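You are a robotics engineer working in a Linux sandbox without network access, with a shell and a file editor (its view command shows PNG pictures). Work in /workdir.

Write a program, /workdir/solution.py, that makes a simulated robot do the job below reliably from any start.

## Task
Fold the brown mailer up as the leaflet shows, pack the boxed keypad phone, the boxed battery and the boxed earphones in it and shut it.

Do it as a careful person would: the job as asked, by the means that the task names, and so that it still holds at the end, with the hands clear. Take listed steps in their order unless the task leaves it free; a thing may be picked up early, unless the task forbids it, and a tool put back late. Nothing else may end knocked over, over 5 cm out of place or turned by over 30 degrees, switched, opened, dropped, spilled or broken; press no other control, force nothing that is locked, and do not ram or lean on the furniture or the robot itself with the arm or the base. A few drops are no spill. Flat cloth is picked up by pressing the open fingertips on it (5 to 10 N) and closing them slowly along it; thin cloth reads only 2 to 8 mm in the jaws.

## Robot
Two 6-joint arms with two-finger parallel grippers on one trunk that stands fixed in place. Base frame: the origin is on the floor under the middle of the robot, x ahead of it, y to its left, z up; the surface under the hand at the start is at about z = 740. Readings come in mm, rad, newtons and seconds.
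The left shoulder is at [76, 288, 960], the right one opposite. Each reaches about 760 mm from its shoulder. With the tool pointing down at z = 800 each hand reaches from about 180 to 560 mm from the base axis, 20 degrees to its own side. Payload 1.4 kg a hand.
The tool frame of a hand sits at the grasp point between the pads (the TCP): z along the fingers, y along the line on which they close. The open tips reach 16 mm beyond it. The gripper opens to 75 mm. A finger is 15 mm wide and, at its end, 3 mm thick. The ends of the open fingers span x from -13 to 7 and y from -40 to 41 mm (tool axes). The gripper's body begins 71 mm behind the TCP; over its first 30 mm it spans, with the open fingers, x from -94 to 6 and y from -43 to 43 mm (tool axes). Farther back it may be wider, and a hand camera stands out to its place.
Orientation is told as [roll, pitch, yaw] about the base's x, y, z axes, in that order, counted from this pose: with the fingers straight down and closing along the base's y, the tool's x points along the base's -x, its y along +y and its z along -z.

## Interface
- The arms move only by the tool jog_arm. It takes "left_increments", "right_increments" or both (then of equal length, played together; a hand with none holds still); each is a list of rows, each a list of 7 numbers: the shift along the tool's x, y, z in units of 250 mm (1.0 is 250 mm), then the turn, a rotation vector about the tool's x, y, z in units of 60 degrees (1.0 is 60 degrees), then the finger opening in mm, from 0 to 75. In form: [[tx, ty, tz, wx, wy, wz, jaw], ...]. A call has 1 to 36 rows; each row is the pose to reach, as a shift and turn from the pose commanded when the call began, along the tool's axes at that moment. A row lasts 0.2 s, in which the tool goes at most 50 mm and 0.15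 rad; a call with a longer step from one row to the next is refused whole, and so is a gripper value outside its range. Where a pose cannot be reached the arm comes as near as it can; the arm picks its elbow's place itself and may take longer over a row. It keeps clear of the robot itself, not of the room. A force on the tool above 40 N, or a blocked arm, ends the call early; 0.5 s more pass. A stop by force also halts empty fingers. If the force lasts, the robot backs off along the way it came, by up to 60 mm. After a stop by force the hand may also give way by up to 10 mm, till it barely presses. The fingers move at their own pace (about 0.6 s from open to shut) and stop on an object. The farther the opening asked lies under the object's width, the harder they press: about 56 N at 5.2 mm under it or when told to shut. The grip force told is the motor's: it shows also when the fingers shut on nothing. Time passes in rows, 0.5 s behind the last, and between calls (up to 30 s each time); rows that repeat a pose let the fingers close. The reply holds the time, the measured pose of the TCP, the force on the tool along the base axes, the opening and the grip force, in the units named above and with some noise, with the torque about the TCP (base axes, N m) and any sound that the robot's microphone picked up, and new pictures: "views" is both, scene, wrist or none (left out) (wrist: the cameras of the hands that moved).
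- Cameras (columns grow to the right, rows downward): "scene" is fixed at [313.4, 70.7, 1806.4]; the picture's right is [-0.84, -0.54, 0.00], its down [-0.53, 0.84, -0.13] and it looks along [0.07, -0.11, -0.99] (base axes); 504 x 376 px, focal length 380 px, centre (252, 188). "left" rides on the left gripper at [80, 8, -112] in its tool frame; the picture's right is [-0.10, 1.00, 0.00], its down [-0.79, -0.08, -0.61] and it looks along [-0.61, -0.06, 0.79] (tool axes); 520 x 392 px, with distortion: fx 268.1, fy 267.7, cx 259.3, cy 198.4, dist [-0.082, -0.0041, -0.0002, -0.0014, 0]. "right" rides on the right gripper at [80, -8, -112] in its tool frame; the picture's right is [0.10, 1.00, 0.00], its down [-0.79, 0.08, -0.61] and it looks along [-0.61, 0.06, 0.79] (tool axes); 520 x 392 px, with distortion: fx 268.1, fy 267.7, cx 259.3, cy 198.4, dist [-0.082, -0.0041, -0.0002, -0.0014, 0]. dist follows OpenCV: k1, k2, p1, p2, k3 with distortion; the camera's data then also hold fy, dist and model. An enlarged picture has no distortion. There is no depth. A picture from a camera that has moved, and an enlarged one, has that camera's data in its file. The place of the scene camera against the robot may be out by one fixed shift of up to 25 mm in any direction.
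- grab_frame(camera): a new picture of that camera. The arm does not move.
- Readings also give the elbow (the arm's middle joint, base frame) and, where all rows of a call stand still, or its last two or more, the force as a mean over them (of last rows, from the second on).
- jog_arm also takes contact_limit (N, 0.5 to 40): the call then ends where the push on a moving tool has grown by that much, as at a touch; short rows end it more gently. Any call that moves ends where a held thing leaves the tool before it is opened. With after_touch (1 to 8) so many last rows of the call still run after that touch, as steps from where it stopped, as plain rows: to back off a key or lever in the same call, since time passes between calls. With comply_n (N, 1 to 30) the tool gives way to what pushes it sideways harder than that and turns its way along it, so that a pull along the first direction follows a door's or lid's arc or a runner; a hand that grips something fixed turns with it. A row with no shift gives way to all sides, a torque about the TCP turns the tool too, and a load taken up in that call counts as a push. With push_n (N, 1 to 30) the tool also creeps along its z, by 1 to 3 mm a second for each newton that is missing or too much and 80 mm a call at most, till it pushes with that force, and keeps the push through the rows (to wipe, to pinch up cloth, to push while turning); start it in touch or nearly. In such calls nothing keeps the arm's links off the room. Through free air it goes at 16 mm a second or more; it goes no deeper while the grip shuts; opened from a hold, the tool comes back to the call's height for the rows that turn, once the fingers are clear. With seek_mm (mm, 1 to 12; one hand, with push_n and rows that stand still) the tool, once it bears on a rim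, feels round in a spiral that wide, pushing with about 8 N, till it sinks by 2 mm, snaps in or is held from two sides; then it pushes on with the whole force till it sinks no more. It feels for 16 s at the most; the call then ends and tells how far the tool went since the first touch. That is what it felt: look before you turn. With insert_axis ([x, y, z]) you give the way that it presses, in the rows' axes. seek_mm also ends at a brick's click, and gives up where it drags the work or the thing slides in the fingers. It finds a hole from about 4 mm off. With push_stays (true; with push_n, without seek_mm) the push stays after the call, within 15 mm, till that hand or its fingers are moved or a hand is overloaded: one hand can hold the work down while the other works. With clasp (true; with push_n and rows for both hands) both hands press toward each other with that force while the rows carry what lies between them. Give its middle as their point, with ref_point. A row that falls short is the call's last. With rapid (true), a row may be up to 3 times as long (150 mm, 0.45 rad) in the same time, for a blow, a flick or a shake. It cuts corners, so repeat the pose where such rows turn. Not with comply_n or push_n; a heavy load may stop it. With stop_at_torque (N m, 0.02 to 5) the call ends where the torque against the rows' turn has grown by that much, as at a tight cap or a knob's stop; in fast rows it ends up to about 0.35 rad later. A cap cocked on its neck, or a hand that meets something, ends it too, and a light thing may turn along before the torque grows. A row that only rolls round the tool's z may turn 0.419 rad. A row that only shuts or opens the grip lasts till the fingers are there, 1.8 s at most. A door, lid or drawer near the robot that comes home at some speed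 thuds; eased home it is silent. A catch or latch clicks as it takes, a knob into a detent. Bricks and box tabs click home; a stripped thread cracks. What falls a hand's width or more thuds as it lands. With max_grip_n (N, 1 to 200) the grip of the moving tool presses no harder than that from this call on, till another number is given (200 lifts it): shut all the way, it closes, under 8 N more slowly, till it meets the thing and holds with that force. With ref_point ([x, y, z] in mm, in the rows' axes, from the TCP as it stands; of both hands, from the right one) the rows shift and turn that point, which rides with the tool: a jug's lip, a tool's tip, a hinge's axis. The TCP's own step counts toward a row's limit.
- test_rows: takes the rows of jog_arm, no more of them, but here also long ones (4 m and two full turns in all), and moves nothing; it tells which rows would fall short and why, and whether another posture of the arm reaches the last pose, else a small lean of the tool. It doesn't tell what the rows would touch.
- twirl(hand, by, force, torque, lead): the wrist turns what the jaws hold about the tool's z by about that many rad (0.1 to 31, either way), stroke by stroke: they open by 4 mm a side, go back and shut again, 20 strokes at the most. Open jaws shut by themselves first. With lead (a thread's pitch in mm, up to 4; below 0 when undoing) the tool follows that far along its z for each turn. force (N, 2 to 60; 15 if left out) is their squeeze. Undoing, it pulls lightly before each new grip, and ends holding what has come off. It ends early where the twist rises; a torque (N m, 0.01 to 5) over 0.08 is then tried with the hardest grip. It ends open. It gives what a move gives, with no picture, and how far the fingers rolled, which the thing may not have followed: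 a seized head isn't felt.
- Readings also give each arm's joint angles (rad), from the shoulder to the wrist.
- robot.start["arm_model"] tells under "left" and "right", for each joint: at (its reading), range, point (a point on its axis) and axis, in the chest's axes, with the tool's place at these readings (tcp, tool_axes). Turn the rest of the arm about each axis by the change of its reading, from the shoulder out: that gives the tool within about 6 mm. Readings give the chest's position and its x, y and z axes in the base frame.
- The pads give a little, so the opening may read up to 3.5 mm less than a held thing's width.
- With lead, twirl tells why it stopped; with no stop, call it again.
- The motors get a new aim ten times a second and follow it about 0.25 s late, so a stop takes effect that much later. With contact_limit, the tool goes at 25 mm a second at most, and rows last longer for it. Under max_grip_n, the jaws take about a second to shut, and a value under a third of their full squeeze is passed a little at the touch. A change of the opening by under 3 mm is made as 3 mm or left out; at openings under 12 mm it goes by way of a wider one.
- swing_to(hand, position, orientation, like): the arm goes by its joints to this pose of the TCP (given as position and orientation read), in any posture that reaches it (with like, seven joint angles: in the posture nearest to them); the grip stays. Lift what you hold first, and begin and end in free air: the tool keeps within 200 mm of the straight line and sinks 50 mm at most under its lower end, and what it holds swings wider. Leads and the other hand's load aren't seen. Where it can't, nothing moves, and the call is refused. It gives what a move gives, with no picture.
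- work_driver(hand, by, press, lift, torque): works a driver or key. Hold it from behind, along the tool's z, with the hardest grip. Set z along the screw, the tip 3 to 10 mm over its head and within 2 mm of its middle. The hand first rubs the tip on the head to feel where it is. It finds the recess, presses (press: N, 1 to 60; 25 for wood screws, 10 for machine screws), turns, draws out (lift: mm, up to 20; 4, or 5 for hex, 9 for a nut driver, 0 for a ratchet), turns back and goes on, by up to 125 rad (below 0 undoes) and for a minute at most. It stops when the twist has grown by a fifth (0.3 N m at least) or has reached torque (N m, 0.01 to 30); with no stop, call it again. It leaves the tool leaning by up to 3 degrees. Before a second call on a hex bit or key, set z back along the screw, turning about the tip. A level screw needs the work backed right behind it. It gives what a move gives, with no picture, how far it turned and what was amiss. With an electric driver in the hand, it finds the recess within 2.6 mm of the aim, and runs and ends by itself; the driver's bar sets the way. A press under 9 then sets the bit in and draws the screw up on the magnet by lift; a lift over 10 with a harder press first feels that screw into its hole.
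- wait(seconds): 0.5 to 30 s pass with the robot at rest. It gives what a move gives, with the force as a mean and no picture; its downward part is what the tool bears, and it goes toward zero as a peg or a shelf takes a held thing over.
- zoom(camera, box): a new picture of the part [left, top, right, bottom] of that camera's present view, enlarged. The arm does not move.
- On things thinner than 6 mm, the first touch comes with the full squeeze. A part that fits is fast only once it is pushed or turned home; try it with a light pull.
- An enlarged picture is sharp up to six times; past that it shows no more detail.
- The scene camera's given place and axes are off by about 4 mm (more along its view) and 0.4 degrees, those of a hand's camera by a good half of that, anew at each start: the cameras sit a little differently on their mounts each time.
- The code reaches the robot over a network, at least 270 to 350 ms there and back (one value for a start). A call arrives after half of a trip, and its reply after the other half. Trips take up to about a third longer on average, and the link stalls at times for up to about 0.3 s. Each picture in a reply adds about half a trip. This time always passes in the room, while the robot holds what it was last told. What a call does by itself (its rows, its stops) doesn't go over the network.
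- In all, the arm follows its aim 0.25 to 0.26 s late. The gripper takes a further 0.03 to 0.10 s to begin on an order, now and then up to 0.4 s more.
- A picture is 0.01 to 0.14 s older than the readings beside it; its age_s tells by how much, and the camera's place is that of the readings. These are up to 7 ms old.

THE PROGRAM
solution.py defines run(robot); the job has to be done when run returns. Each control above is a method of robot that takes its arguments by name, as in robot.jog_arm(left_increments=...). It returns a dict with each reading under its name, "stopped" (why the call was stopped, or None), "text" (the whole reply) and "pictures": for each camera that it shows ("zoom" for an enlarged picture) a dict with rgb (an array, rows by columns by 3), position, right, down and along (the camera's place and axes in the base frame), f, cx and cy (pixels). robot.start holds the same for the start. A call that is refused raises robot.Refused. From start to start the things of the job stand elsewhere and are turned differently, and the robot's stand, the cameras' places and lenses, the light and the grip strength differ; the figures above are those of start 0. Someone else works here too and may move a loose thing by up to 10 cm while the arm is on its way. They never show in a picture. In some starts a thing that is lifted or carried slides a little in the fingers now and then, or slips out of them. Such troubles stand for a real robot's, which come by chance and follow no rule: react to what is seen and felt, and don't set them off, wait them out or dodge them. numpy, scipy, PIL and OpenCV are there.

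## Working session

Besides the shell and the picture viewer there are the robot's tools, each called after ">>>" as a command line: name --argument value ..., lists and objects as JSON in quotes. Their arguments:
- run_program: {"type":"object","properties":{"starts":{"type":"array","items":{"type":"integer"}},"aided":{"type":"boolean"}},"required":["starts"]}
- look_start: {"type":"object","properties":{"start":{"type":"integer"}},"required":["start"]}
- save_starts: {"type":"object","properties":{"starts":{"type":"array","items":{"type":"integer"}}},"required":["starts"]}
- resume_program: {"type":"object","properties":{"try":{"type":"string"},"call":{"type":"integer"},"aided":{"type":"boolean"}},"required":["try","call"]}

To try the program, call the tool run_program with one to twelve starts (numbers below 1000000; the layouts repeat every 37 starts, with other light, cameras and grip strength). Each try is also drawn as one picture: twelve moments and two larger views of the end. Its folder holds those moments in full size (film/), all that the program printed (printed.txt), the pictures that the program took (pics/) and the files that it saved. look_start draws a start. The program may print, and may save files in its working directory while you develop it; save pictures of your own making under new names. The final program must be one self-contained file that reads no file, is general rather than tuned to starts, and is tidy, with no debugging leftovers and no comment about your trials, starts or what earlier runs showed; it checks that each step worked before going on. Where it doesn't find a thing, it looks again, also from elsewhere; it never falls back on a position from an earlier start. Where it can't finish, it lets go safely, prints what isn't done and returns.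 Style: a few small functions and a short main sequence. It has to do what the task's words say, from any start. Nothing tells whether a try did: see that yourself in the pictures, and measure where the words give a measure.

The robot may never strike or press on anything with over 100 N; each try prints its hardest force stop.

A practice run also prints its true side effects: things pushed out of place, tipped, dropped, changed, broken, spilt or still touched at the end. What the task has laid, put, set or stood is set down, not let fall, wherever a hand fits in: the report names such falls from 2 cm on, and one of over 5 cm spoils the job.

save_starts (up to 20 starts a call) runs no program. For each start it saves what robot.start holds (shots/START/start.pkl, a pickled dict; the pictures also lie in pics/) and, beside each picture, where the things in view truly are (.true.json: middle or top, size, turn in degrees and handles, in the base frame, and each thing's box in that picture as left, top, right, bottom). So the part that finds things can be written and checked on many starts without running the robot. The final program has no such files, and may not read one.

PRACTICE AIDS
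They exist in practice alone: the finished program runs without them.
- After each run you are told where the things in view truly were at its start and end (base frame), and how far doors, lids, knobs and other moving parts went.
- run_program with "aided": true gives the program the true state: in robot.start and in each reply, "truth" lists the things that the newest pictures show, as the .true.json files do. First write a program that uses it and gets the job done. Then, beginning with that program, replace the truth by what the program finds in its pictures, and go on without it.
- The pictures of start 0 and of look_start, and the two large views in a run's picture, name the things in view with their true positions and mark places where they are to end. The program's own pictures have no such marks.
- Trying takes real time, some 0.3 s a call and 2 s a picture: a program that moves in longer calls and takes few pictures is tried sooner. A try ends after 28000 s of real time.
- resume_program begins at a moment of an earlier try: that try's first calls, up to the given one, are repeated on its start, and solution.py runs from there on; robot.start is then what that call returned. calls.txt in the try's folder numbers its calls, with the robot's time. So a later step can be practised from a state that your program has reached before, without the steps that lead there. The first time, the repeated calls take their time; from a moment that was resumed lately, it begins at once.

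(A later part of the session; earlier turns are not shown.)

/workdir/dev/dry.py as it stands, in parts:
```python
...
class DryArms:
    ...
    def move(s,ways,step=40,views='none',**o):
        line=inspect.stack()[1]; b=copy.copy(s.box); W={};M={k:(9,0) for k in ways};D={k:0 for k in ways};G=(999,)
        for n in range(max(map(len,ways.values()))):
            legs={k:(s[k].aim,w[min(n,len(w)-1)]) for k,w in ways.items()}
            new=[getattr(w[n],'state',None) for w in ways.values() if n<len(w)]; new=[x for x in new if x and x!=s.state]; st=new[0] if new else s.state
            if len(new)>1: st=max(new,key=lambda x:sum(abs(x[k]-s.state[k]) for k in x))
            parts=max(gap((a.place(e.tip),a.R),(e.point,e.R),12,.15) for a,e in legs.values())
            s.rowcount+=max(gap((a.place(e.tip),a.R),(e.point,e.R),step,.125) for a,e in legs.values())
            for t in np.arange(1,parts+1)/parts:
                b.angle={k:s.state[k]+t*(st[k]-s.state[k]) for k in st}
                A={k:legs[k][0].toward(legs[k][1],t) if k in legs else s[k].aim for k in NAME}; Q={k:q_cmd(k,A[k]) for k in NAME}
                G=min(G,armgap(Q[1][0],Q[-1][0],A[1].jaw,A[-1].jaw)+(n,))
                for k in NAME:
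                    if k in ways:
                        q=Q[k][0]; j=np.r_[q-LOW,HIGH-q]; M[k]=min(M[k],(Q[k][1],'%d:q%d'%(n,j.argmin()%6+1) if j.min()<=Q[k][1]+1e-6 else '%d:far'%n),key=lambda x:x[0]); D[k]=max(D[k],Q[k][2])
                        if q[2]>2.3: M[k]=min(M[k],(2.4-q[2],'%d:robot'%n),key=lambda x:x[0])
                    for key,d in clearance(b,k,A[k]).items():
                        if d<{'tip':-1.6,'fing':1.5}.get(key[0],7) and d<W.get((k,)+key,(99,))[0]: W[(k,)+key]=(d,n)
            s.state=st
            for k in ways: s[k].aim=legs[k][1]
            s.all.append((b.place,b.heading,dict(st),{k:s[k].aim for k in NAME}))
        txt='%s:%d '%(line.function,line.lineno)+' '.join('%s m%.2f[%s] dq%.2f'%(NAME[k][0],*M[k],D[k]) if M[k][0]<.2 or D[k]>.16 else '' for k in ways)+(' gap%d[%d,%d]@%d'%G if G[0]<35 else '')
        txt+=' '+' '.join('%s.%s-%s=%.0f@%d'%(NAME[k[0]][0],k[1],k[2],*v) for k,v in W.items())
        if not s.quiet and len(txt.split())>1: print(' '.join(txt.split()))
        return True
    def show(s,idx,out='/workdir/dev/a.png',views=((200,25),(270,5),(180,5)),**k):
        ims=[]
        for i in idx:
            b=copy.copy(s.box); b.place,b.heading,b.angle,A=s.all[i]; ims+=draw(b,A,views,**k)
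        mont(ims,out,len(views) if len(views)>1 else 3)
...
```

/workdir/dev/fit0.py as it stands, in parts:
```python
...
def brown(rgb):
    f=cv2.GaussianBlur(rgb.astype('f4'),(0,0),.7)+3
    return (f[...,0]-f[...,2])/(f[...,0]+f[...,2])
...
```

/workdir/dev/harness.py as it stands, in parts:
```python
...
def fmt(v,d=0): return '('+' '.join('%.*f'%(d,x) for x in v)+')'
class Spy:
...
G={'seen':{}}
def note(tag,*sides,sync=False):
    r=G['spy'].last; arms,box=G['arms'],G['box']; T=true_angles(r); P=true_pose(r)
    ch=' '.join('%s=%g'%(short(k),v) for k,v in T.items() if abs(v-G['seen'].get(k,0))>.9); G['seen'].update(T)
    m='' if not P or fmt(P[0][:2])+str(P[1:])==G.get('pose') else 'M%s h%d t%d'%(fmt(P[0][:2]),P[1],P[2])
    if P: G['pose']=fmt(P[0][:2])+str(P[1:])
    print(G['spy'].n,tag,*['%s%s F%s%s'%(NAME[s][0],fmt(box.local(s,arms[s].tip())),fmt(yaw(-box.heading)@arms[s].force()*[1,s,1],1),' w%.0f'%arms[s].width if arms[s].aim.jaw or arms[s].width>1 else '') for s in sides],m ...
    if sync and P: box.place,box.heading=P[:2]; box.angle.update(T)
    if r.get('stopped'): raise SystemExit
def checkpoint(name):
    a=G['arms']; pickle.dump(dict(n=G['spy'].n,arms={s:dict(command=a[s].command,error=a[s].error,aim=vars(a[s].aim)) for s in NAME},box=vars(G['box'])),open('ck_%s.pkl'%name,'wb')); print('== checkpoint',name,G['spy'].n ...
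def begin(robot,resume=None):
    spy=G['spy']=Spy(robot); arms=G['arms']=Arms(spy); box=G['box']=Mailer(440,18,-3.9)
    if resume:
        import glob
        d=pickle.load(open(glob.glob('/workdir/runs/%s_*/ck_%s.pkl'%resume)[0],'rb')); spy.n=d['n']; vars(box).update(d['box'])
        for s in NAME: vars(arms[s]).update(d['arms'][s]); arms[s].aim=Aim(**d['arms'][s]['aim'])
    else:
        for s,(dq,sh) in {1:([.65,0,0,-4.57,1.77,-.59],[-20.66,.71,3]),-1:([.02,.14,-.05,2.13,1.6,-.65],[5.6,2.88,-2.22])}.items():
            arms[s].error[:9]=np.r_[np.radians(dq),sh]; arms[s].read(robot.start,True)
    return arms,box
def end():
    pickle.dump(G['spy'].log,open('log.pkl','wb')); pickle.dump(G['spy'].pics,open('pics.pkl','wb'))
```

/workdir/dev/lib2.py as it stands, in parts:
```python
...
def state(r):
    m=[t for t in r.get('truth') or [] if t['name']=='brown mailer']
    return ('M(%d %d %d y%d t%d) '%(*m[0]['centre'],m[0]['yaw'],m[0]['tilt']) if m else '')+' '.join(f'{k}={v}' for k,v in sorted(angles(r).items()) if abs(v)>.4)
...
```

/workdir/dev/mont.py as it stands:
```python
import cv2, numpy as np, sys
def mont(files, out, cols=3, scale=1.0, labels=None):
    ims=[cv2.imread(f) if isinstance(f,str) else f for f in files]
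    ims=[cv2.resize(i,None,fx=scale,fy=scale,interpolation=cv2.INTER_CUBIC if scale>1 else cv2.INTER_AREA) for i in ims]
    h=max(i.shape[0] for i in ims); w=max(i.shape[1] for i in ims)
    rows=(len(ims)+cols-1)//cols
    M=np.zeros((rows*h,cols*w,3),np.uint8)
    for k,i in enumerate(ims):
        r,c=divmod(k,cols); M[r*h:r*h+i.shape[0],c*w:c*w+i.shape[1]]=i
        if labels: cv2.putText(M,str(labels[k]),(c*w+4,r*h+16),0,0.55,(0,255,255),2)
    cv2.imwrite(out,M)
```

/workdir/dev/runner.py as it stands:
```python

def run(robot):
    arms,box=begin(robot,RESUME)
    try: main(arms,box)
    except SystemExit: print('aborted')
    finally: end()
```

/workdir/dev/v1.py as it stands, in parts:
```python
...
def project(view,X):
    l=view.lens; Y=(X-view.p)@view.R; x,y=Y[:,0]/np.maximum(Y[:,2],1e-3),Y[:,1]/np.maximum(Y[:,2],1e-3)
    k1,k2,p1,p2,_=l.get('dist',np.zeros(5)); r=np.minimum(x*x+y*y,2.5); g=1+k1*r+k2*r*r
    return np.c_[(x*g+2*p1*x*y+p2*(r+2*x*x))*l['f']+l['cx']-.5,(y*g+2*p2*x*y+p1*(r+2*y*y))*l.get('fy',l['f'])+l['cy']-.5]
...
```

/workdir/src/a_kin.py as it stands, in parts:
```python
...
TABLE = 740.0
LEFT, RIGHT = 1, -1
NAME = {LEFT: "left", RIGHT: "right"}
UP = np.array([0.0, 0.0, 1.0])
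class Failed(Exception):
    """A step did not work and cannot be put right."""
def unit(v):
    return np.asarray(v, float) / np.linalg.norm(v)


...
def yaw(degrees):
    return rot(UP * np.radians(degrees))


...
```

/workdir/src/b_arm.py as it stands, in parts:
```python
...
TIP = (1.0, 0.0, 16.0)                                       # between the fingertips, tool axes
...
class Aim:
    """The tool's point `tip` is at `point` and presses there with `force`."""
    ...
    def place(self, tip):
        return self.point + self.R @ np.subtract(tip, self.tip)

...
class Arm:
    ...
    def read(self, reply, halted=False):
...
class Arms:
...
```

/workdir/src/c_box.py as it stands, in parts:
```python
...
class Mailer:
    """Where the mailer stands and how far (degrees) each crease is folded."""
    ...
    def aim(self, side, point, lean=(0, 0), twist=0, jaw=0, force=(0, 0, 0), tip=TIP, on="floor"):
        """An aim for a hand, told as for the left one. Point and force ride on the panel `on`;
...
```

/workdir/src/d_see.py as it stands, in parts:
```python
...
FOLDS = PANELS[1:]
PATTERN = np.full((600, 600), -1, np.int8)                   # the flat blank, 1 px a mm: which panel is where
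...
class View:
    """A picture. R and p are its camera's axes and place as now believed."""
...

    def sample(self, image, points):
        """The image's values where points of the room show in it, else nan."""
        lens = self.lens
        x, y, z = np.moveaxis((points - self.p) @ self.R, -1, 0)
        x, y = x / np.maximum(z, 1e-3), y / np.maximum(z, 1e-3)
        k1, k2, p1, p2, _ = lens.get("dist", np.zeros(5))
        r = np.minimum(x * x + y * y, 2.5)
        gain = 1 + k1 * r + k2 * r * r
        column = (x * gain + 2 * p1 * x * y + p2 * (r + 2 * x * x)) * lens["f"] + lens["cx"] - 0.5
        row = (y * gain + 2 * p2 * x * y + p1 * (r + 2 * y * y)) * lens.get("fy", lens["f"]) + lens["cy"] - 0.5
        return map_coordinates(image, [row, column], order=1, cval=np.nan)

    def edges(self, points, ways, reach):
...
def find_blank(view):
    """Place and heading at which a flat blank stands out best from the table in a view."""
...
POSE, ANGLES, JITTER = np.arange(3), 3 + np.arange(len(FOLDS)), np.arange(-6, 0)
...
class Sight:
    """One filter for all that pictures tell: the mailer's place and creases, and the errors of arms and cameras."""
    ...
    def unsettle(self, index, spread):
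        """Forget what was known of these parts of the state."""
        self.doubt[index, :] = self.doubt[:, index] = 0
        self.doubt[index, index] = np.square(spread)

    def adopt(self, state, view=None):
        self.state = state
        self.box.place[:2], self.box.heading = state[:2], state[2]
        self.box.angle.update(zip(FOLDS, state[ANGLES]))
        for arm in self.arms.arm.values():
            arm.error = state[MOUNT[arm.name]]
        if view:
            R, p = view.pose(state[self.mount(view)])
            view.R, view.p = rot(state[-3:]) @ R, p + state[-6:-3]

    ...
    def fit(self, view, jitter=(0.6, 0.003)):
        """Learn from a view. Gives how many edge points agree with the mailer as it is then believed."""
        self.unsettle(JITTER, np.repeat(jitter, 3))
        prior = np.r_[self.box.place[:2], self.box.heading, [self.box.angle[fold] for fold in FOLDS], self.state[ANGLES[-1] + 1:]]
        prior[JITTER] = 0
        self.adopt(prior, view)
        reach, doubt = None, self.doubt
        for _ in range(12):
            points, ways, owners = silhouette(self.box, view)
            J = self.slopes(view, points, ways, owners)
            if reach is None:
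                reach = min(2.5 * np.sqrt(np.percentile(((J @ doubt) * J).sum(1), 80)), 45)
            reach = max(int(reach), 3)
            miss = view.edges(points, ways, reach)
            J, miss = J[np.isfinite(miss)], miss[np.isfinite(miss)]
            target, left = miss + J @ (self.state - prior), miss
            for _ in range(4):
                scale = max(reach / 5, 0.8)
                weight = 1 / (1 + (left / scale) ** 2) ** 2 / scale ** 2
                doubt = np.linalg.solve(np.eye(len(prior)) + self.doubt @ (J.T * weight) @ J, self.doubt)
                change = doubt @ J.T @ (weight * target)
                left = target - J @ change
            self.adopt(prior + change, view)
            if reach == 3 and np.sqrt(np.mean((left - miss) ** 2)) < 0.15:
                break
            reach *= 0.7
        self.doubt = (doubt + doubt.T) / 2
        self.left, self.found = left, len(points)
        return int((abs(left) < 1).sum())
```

View /workdir/dev/a.png

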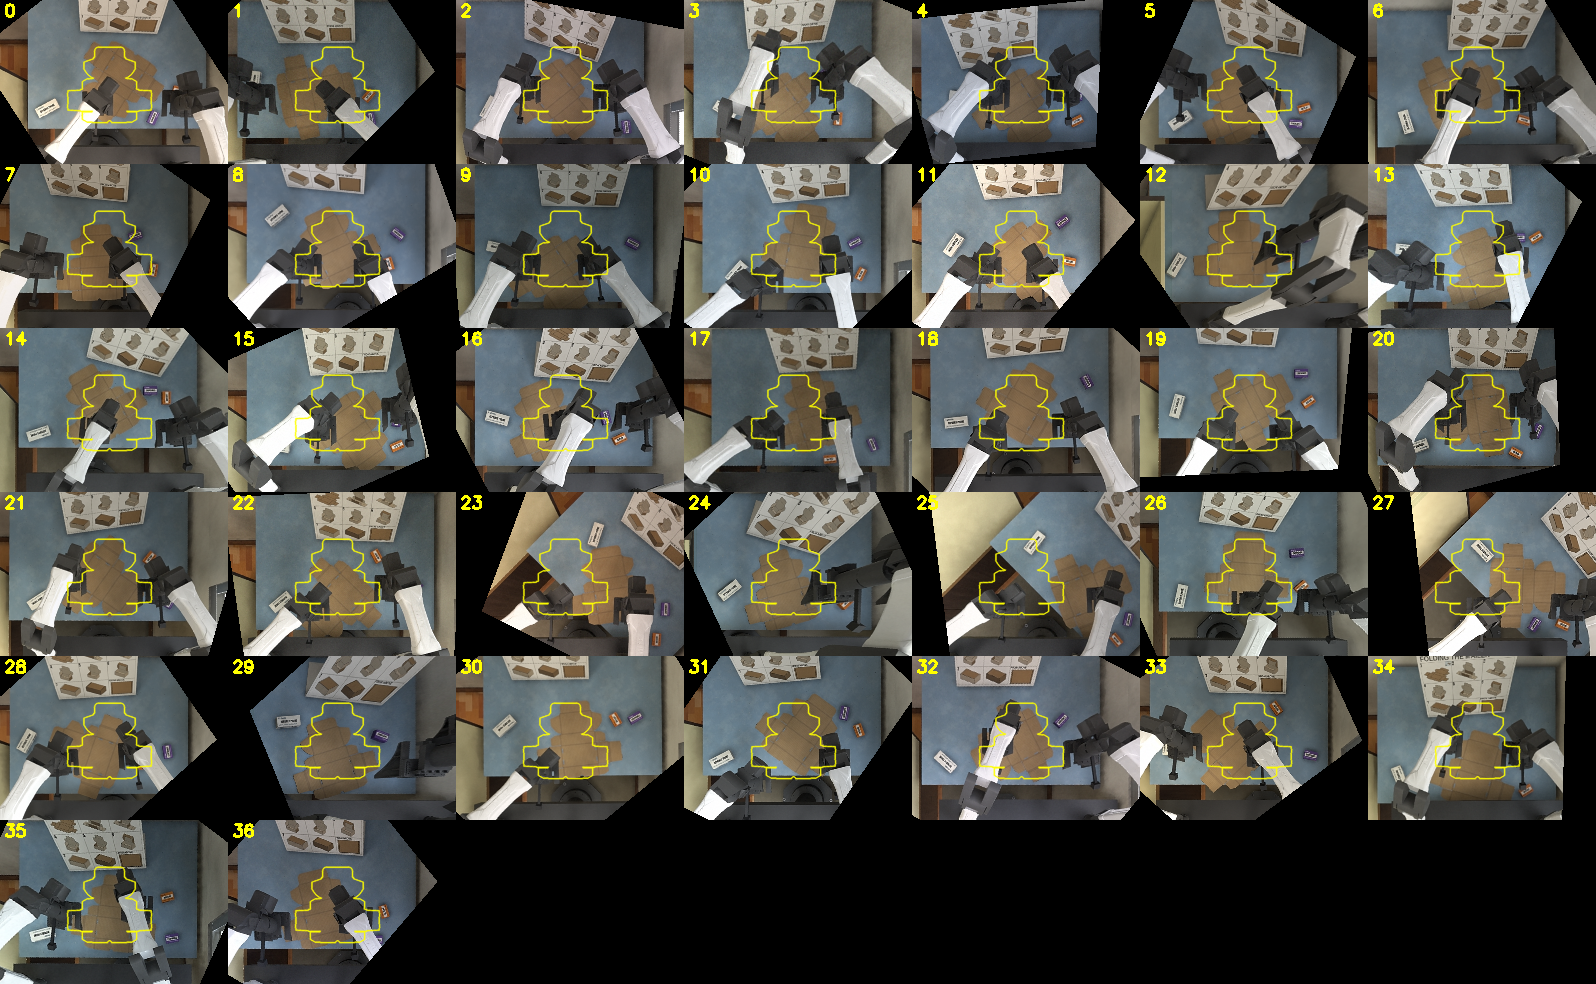

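```bash
cd /workdir; python - <<'EOF'
s=open('src/d_see.py').read()
s=s.replace('''    def sample(self, image, points):
        """The image's values where points of the room show in it, else nan."""
''','''    def project(self, points):
        """Rows and columns at which points of the room show."""
''').replace('''        return map_coordinates(image, [row, column], order=1, cval=np.nan)
''','''        return row, column

    def sample(self, image, points):
        return map_coordinates(image, self.project(points), order=1, cval=np.nan)
''')
open('src/d_see.py','w').write(s)
EOF
cat > src/e_job.py <<'EOF'


# ---------------------------------------------------------------- the work place

class Job:
    """The robot's arms and sight, and the mailer."""

    def __init__(self, robot):
        self.robot, self.arms = robot, Arms(robot)
        self.scene = View(robot.start["pictures"]["scene"])
        self.box = Mailer(*find_blank(self.scene))
        self.sight = Sight(self.arms, self.box)

    def move(self, ways, step=40, **options):
        if not self.arms.move(ways, step, **options):
            raise Failed("an arm met something unforeseen")

    def look(self, ways):
        """Move the hands, and learn from their cameras once they are at rest."""
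        self.move({side: way + way[-1:] * 2 for side, way in ways.items()}, views="wrist")
        pictures = self.arms.reply["pictures"]
        return sum(self.sight.fit(View(pictures[NAME[side]], self.arms[side])) for side in ways)

    def overview(self, middle, radius):
        """An enlarged view by the scene camera of the room around a point."""
        self.sight.adopt(self.sight.gather(), self.scene)
        rows, columns = self.scene.project(middle + radius * np.r_[np.eye(3)[:2], -np.eye(3)[:2]])
        height, width = self.scene.brown.shape
        half = np.hypot(rows[0] - rows[2], columns[0] - columns[2]) / 2 * np.array([width / height, 1])
        centre = np.array([columns.mean(), rows.mean()])
        box = np.clip([centre - half, centre + half], 0, [width, height]).ravel()
        view = View(self.robot.zoom(camera="scene", box=[int(edge) for edge in box])["pictures"]["zoom"])
        self.sight.adopt(self.sight.gather(), view)
        return view


def parked(side, height=160):
    return Aim(np.array([270, 330.0 * side, TABLE + height]), yaw(0) * [-1, 1, -1], 0)


LOOKOUTS = [((-60, 170, 120), (0, -15), 0), ((70, 140, 80), (10, -55), 10), ((30, 110, 80), (0, -68), 0),
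            ((-50, 130, 150), (20, -10), 20), ((20, 130, 90), (40, -10), -90), ((40, 120, 90), (30, 0), 0)]


def calibrate(job):
    """Learn the arms' errors by viewing the flat blank in many postures."""
    seen = job.sight.fit(job.scene)
    for side in NAME:
        seen += job.sight.fit(View(job.robot.start["pictures"][NAME[side]], job.arms[side]))
    job.look({side: [parked(side, 200)] for side in NAME})
    job.sight.fit(job.overview(job.box.place, 300))
    around = Mailer(400, 0, 0)
    seen = [job.look({side: [around.aim(side, *lookout)] for side in NAME}) for lookout in LOOKOUTS]
    if np.median(seen) < 150:
        raise Failed("the mailer is not to be found")


PIVOT = np.array([50.0, 0, 0])                               # middle of the least circle around the blank
SPOTS = np.array([(x, y, 0) for x in range(-105, 290, 20) for y in range(-210, 211, 20)
                  if (PATTERN[y + 286:y + 315, x + 286:x + 315] >= 0).mean() > 0.93])


def between(start, goal, share):
    """The blank on its way from one place to another."""
    heading = start.heading + share * ((goal.heading - start.heading + 180) % 360 - 180)
    a, b = (box.place + yaw(box.heading) @ PIVOT for box in (start, goal))
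    return Mailer(*(a + share * (b - a) - yaw(heading) @ PIVOT)[:2], heading)


def pins(job, stages):
    """Two spots far apart on the blank that the left and the right hand can follow through the stages."""
    paths = np.array([box.place + SPOTS @ yaw(box.heading).T for box in stages])
    ease = {}
    for side in NAME:
        reach = np.linalg.norm(paths[..., :2] - [60, 300 * side], axis=2)
        ease[side] = np.minimum(np.minimum(reach - 240, 490 - reach), job.inside(paths) - 15).min(0)
    apart = np.linalg.norm(SPOTS[:, None] - SPOTS, axis=2)
    aside = (paths[:, :, None, 1] - paths[:, None, :, 1]).min(0) - 150
    ease = np.minimum(np.minimum(ease[LEFT][:, None], ease[RIGHT]), aside)
    score = np.where(ease > 0, np.minimum(apart, 330) + np.minimum(ease, 30), 0)
    left, right = np.unravel_index(score.argmax(), score.shape)
    return {LEFT: SPOTS[left], RIGHT: SPOTS[right]} if score.max() > 220 else None


def drag(job, goal, press=4.0):
    """One stroke: two fingertips press on the blank and take it toward the goal."""
    box = job.box
    for share in (1, 0.7, 0.5, 0.35, 0.25, 0.15):
        stages = [between(box, goal, part) for part in np.linspace(0, share, 9)]
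        spots = pins(job, stages) if abs(stages[-1].heading - box.heading) < 70 else None
        if spots:
            break
    else:
        raise Failed("the mailer lies out of reach")
    ways = {}
    for side, spot in spots.items():
        path = np.array([stage.place + yaw(stage.heading) @ spot for stage in stages]) + 4 * UP
        pulls = [press * 0.42 * unit(step) for step in np.gradient(path, axis=0) + 1e-6]
        tool = Mailer(0, 0, 0).aim(side, (0, 0, 0), (10, -10)).R
        down = [(path[0] + 50 * UP, 0 * UP), (path[0] + 10 * UP, 0 * UP), (path[0], -UP), (path[0], -press * UP)]
        along = [(point, pull - press * UP) for point, pull in zip(path, pulls)]
        up = [(path[-1], -press * UP), (path[-1], -press * UP), (path[-1] + 5 * UP, 0 * UP), (path[-1] + 50 * UP, 0 * UP)]
        ways[side] = [Aim(point, tool, 0, TIP, force) for point, force in down + along + up]
    job.move({side: way[:2] for side, way in ways.items()})
    job.move({side: way[2:] for side, way in ways.items()}, 14)
    box.place, box.heading = stages[-1].place, stages[-1].heading


def find_again(job):
    """Find the flat blank anew, with the hands out of the way."""
    box = job.box
    job.move({side: [parked(side)] for side in NAME})
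    view = job.overview(box.place, 380)
    box.place[0], box.place[1], box.heading = find_blank(view)
    job.sight.unsettle(POSE, [5, 5, 2])
    if job.sight.fit(view) < 80:
        raise Failed("the mailer is not to be found")


def place_blank(job, goal):
    box = job.box
    for _ in range(10):
        if np.linalg.norm(goal.place - box.place) < 12 and abs((goal.heading - box.heading + 180) % 360 - 180) < 4:
            return
        drag(job, goal)
        meant = box.place.copy(), box.heading; find_again(job); note('drag meant %s %.0f saw %s %.1f' % (fmt(meant[0][:2]), meant[1], fmt(box.place[:2], 1), box.heading))
    raise Failed("the mailer does not slide to the work place")
EOF
python - <<'EOF'
s=open('/workdir/src/d_see.py').read()
s=s.replace('''        prior = np.r_[self.box.place[:2], self.box.heading, [self.box.angle[fold] for fold in FOLDS], self.state[ANGLES[-1] + 1:]]
        prior[JITTER] = 0
''','''        prior = self.gather()
''').replace('''    def adopt(self''','''    def gather(self):
        box = self.box
        return np.r_[box.place[:2], box.heading, [box.angle[fold] for fold in FOLDS], self.state[ANGLES[-1] + 1:-6], np.zeros(6)]

    def adopt(self''')
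open('/workdir/src/d_see.py','w').write(s)
s=open('/workdir/dev/harness.py').read()
a=s.index("def checkpoint"); 
s=s[:a]+'''def checkpoint(name):
    j=G['job']; a=j.arms; d={k:v for k,v in vars(j).items() if k not in('robot','arms','box','sight','scene')}
    pickle.dump(dict(n=G['spy'].n,arms={s:dict(command=a[s].command,error=a[s].error,aim=vars(a[s].aim)) for s in NAME},box=vars(j.box),sight=(j.sight.state,j.sight.doubt),scene=j.scene.lens,rest=d),open('ck_%s.pkl'%name,'wb')); print('== checkpoint',name,G['spy'].n,'t=%.0f'%G['spy'].last.get('time',0))
def begin(robot,resume=None):
    spy=G['spy']=Spy(robot)
    if resume:
        import glob
        d=pickle.load(open(glob.glob('/workdir/runs/%s*/ck_%s.pkl'%resume)[0],'rb')); spy.n=d['n']
        j=Job.__new__(Job); j.robot=spy; j.arms=arms=Arms(spy); j.box=Mailer(0,0,0); vars(j.box).update(d['box']); j.scene=View(d['scene']); j.sight=Sight(arms,j.box); j.sight.state,j.sight.doubt=d['sight']; vars(j).update(d['rest'])
        for s in NAME: vars(arms[s]).update(d['arms'][s]); arms[s].aim=Aim(**d['arms'][s]['aim'])
    else: j=Job(spy)
    G.update(job=j,arms=j.arms,box=j.box); return j
def end():
    pickle.dump(G['spy'].log,open('log.pkl','wb')); pickle.dump(G['spy'].pics,open('pics.pkl','wb'))
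'''
open('/workdir/dev/harness.py','w').write(s)
s=open('/workdir/dev/runner.py').read().replace("arms,box=begin","job=begin").replace("main(arms,box)","main(job)").replace("    except SystemExit: print('aborted')","    except SystemExit: print('aborted')\n    except Failed as e: print('FAILED',e)")
open('/workdir/dev/runner.py','w').write(s)
s=open('/workdir/dry').read()
s=s.replace("arms=DryArms(box)","""arms=DryArms(box)
class DrySight:
    def __getattr__(s,k): return lambda *a,**k:300
class DryJob(Job):
    def __init__(s): s.arms=arms; s.box=box; s.sight=DrySight(); s.scene=None
    def look(s,ways): s.move(ways); return 500
    def overview(s,*a): return None
    def inside(s,P): return P[...,0]-float(o.get('edge',200))
job=DryJob()""").replace("PRE(arms,box)","PRE(job)").replace("'main')](arms,box)","'main')](job)")
open('/workdir/dry','w').write(s)
s=open('/workdir/dev/dry.py').read().replace("line=inspect.stack()[1];","line=[f for f in inspect.stack(0)[1:4] if f.function not in('move','look')][0];")
open('/workdir/dev/dry.py','w').write(s)
EOF
cat > dev/x3.py <<'EOF'

def main(job):
    Job.inside=lambda s,P:P[...,0]-285*(abs(G['y0']+78)<20)-150*(abs(G['y0']+78)>=20)
    G['y0']=job.box.place[1]
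    calibrate(job); note('cal %s %.1f'%(fmt(job.box.place[:2],1),job.box.heading))
    place_blank(job, Mailer(400,0,0))
    job.look({side: [job.box.aim(side, *LOOKOUTS[0])] for side in NAME})
    job.look({side: [job.box.aim(side, *LOOKOUTS[3])] for side in NAME}); note('cal %s %.1f'%(fmt(job.box.place[:2],1),job.box.heading))
    for s in NAME: e=job.arms[s].error; print(fmt(np.degrees(e[:6]),1),fmt(e[6:12],1))
    job.move({side: [parked(side)] for side in NAME}, views='both')
    checkpoint('placed')
def dry(job):
    around = Mailer(400, 0, 0)
    for lookout in LOOKOUTS: job.look({side: [around.aim(side, *lookout)] for side in NAME})
    for _ in range(4):
        job.move({side: [parked(side)] for side in NAME}); drag(job,around); print(job.box.place,job.box.heading)
RESUME=None
EOF
./dry x3 f=dry at=388,102,-146; ./mk x3
```

```text
dry:14 l m0.02[0:robot] dq0.00 r m0.02[0:robot] dq0.00
dry:14 l m0.07[0:robot] dq0.00 r m0.07[0:robot] dq0.00
drag:104 r m0.09[0:robot] dq0.00
drag:105 l m0.03[10:robot] dq0.05 r m0.08[1:robot] dq0.04
[387.03  97.94 740.  ] -94.9
drag:104 r m0.08[1:robot] dq0.00
drag:105 r m0.06[1:robot] dq0.04
[385.87  38.27 740.  ] -28.470000000000027
drag:104 r m0.06[1:robot] dq0.00
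drag:105 l m0.08[6:robot] dq0.02 r m0.05[1:robot] dq0.04
[400.   0. 740.] 0.0
[400.   0. 740.] 0.0
rows 218 aims 78
```

```bash
cd /workdir && ls -la . src dev runs | head -120 && wc -l src/*.py dev/*.py
```

```text
.:
total 80
drwxr-xr-x  9 agent agent  4096 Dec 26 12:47 .
drwxr-xr-x 22 root  root   4096 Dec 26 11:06 ..
drwxr-xr-x  2 agent agent  4096 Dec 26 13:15 __pycache__
drwxr-xr-x  2 agent agent  4096 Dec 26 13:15 dev
-rwxr-xr-x  1 agent agent   928 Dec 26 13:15 dry
-rwxr-xr-x  1 agent agent   174 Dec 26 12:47 mk
drwxr-xr-x  2 agent agent  4096 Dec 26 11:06 pics
drwxr-xr-x 24 agent agent  4096 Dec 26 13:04 runs
drwxr-xr-x 45 agent agent  4096 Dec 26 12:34 shots
-rw-r--r--  1 agent agent 33357 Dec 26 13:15 solution.py
drwxr-xr-x  2 agent agent  4096 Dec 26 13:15 src
drwxr-xr-x  3 agent agent  4096 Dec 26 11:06 start0

dev:
total 14048
drwxr-xr-x 2 agent agent    4096 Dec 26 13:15 .
drwxr-xr-x 9 agent agent    4096 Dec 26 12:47 ..
-rw-r--r-- 1 agent agent 2133249 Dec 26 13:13 a.png
-rw-r--r-- 1 agent agent     658 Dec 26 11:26 an1.py
-rw-r--r-- 1 agent agent     826 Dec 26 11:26 an2.py
-rw-r--r-- 1 agent agent    1151 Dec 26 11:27 an3.py
-rw-r--r-- 1 agent agent     575 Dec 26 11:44 an4.py
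-rw-r--r-- 1 agent agent     511 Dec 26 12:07 an5.py
-rw-r--r-- 1 agent agent    2500 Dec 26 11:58 armfit.py
-rw-r--r-- 1 agent agent     794 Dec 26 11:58 armfit2.py
-rw-r--r-- 1 agent agent 1709354 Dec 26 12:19 b.png
-rw-r--r-- 1 agent agent   33378 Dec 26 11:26 cal26.pkl
-rw-r--r-- 1 agent agent    6014 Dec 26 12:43 clear.py
-rw-r--r-- 1 agent agent    3415 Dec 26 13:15 dry.py
-rw-r--r-- 1 agent agent    1542 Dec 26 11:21 e1.py
-rw-r--r-- 1 agent agent    1757 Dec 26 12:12 e10.py
-rw-r--r-- 1 agent agent    1203 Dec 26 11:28 e2.py
-rw-r--r-- 1 agent agent    1215 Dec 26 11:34 e3.py
-rw-r--r-- 1 agent agent    1338 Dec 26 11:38 e4.py
-rw-r--r-- 1 agent agent    1624 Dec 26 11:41 e5.py
-rw-r--r-- 1 agent agent    1961 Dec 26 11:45 e6.py
-rw-r--r-- 1 agent agent    2117 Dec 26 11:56 e6b.py
-rw-r--r-- 1 agent agent    1132 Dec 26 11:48 e7.py
-rw-r--r-- 1 agent agent    2143 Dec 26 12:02 e8.py
-rw-r--r-- 1 agent agent    2355 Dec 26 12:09 e9.py
-rw-r--r-- 1 agent agent    3619 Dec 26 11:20 fit0.py
-rw-r--r-- 1 agent agent     921 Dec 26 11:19 geo.py
-rw-r--r-- 1 agent agent    3346 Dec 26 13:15 harness.py
-rw-r--r-- 1 agent agent    1523 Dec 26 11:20 kin.py
-rw-r--r-- 1 agent agent    3352 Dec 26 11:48 lib0.py
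-rw-r--r-- 1 agent agent    1973 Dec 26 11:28 lib1.py
-rw-r--r-- 1 agent agent    3162 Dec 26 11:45 lib2.py
-rw-r--r-- 1 agent agent     624 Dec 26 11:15 mont.py
-rw-r--r-- 1 agent agent    1044 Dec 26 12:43 o1.py
-rw-r--r-- 1 agent agent     488 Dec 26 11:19 rect.py
-rw-r--r-- 1 agent agent     165 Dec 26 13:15 runner.py
-rw-r--r-- 1 agent agent 3433655 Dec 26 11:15 sc0.png
-rw-r--r-- 1 agent agent 3468875 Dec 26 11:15 sc1.png
-rw-r--r-- 1 agent agent 3339464 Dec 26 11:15 sc2.png
-rw-r--r-- 1 agent agent     811 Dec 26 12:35 t_kin.py
-rw-r--r-- 1 agent agent     764 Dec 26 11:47 tops.py
-rw-r--r-- 1 agent agent     818 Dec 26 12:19 tops2.py
-rw-r--r-- 1 agent agent    2052 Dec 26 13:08 v1.py
-rw-r--r-- 1 agent agent     910 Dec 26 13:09 v2.py
-rw-r--r-- 1 agent agent    1331 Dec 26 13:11 v3.py
-rw-r--r-- 1 agent agent    1109 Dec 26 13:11 v4.py
-rw-r--r-- 1 agent agent     681 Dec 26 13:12 v5.py
-rw-r--r-- 1 agent agent     893 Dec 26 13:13 v6.py
-rw-r--r-- 1 agent agent   64333 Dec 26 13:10 views.pkl
-rw-r--r-- 1 agent agent    3556 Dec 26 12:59 x1.py
-rw-r--r-- 1 agent agent    1293 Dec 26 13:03 x2.py
-rw-r--r-- 1 agent agent     929 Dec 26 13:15 x3.py

runs:
total 96
drwxr-xr-x 24 agent agent 4096 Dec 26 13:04 .
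drwxr-xr-x  9 agent agent 4096 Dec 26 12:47 ..
drwxr-xr-x  4 agent agent 4096 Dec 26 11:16 003_start21
drwxr-xr-x  4 agent agent 4096 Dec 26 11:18 004_start21
drwxr-xr-x  4 agent agent 4096 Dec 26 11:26 005_start26
drwxr-xr-x  4 agent agent 4096 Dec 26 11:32 006_start26
drwxr-xr-x  4 agent agent 4096 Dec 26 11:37 007_start26
drwxr-xr-x  4 agent agent 4096 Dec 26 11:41 008_start26
drwxr-xr-x  4 agent agent 4096 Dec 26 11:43 009_start26
drwxr-xr-x  4 agent agent 4096 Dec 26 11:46 010_start26
drwxr-xr-x  4 agent agent 4096 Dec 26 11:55 011_start26
drwxr-xr-x  4 agent agent 4096 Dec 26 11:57 012_start26
drwxr-xr-x  4 agent agent 4096 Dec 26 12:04 013_start26
drwxr-xr-x  4 agent agent 4096 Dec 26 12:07 014_start26
drwxr-xr-x  4 agent agent 4096 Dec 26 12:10 015_start26
drwxr-xr-x  4 agent agent 4096 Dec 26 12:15 016_start26
drwxr-xr-x  4 agent agent 4096 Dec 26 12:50 018_start26
drwxr-xr-x  4 agent agent 4096 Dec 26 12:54 019_start26
drwxr-xr-x  4 agent agent 4096 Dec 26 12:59 020_start26
drwxr-xr-x  4 agent agent 4096 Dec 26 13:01 021_start26
drwxr-xr-x  4 agent agent 4096 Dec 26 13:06 022_start12
drwxr-xr-x  4 agent agent 4096 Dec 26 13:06 022_start26
drwxr-xr-x  4 agent agent 4096 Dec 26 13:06 022_start35
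drwxr-xr-x  4 agent agent 4096 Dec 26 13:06 022_start8

src:
total 44
drwxr-xr-x 2 agent agent  4096 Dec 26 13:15 .
drwxr-xr-x 9 agent agent  4096 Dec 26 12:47 ..
-rw-r--r-- 1 agent agent  2934 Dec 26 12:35 a_kin.py
-rw-r--r-- 1 agent agent  5265 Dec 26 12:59 b_arm.py
-rw-r--r-- 1 agent agent  3657 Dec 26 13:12 c_box.py
-rw-r--r-- 1 agent agent 10815 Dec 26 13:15 d_see.py
-rw-r--r-- 1 agent agent  6246 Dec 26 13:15 e_job.py
   83 src/a_kin.py
  115 src/b_arm.py
   62 src/c_box.py
  217 src/d_see.py
  127 src/e_job.py
   14 dev/an1.py
   18 dev/an2.py
   17 dev/an3.py
   12 dev/an4.py
   11 dev/an5.py
   39 dev/armfit.py
   20 dev/armfit2.py
   90 dev/clear.py
   49 dev/dry.py
   26 dev/e1.py
   28 dev/e10.py
   20 dev/e2.py
   24 dev/e3.py
   22 dev/e4.py
   29 dev/e5.py
   35 dev/e6.py
   38 dev/e6b.py
   17 dev/e7.py
   37 dev/e8.py
   40 dev/e9.py
   62 dev/fit0.py
   16 dev/geo.py
   52 dev/harness.py
   30 dev/kin.py
   64 dev/lib0.py
   40 dev/lib1.py
   52 dev/lib2.py
   11 dev/mont.py
   15 dev/o1.py
    9 dev/rect.py
    7 dev/runner.py
   16 dev/t_kin.py
   13 dev/tops.py
   18 dev/tops2.py
   29 dev/v1.py
   16 dev/v2.py
   26 dev/v3.py
   16 dev/v4.py
   10 dev/v5.py
   12 dev/v6.py
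   42 dev/x1.py
   22 dev/x2.py
   17 dev/x3.py
 1785 total
```

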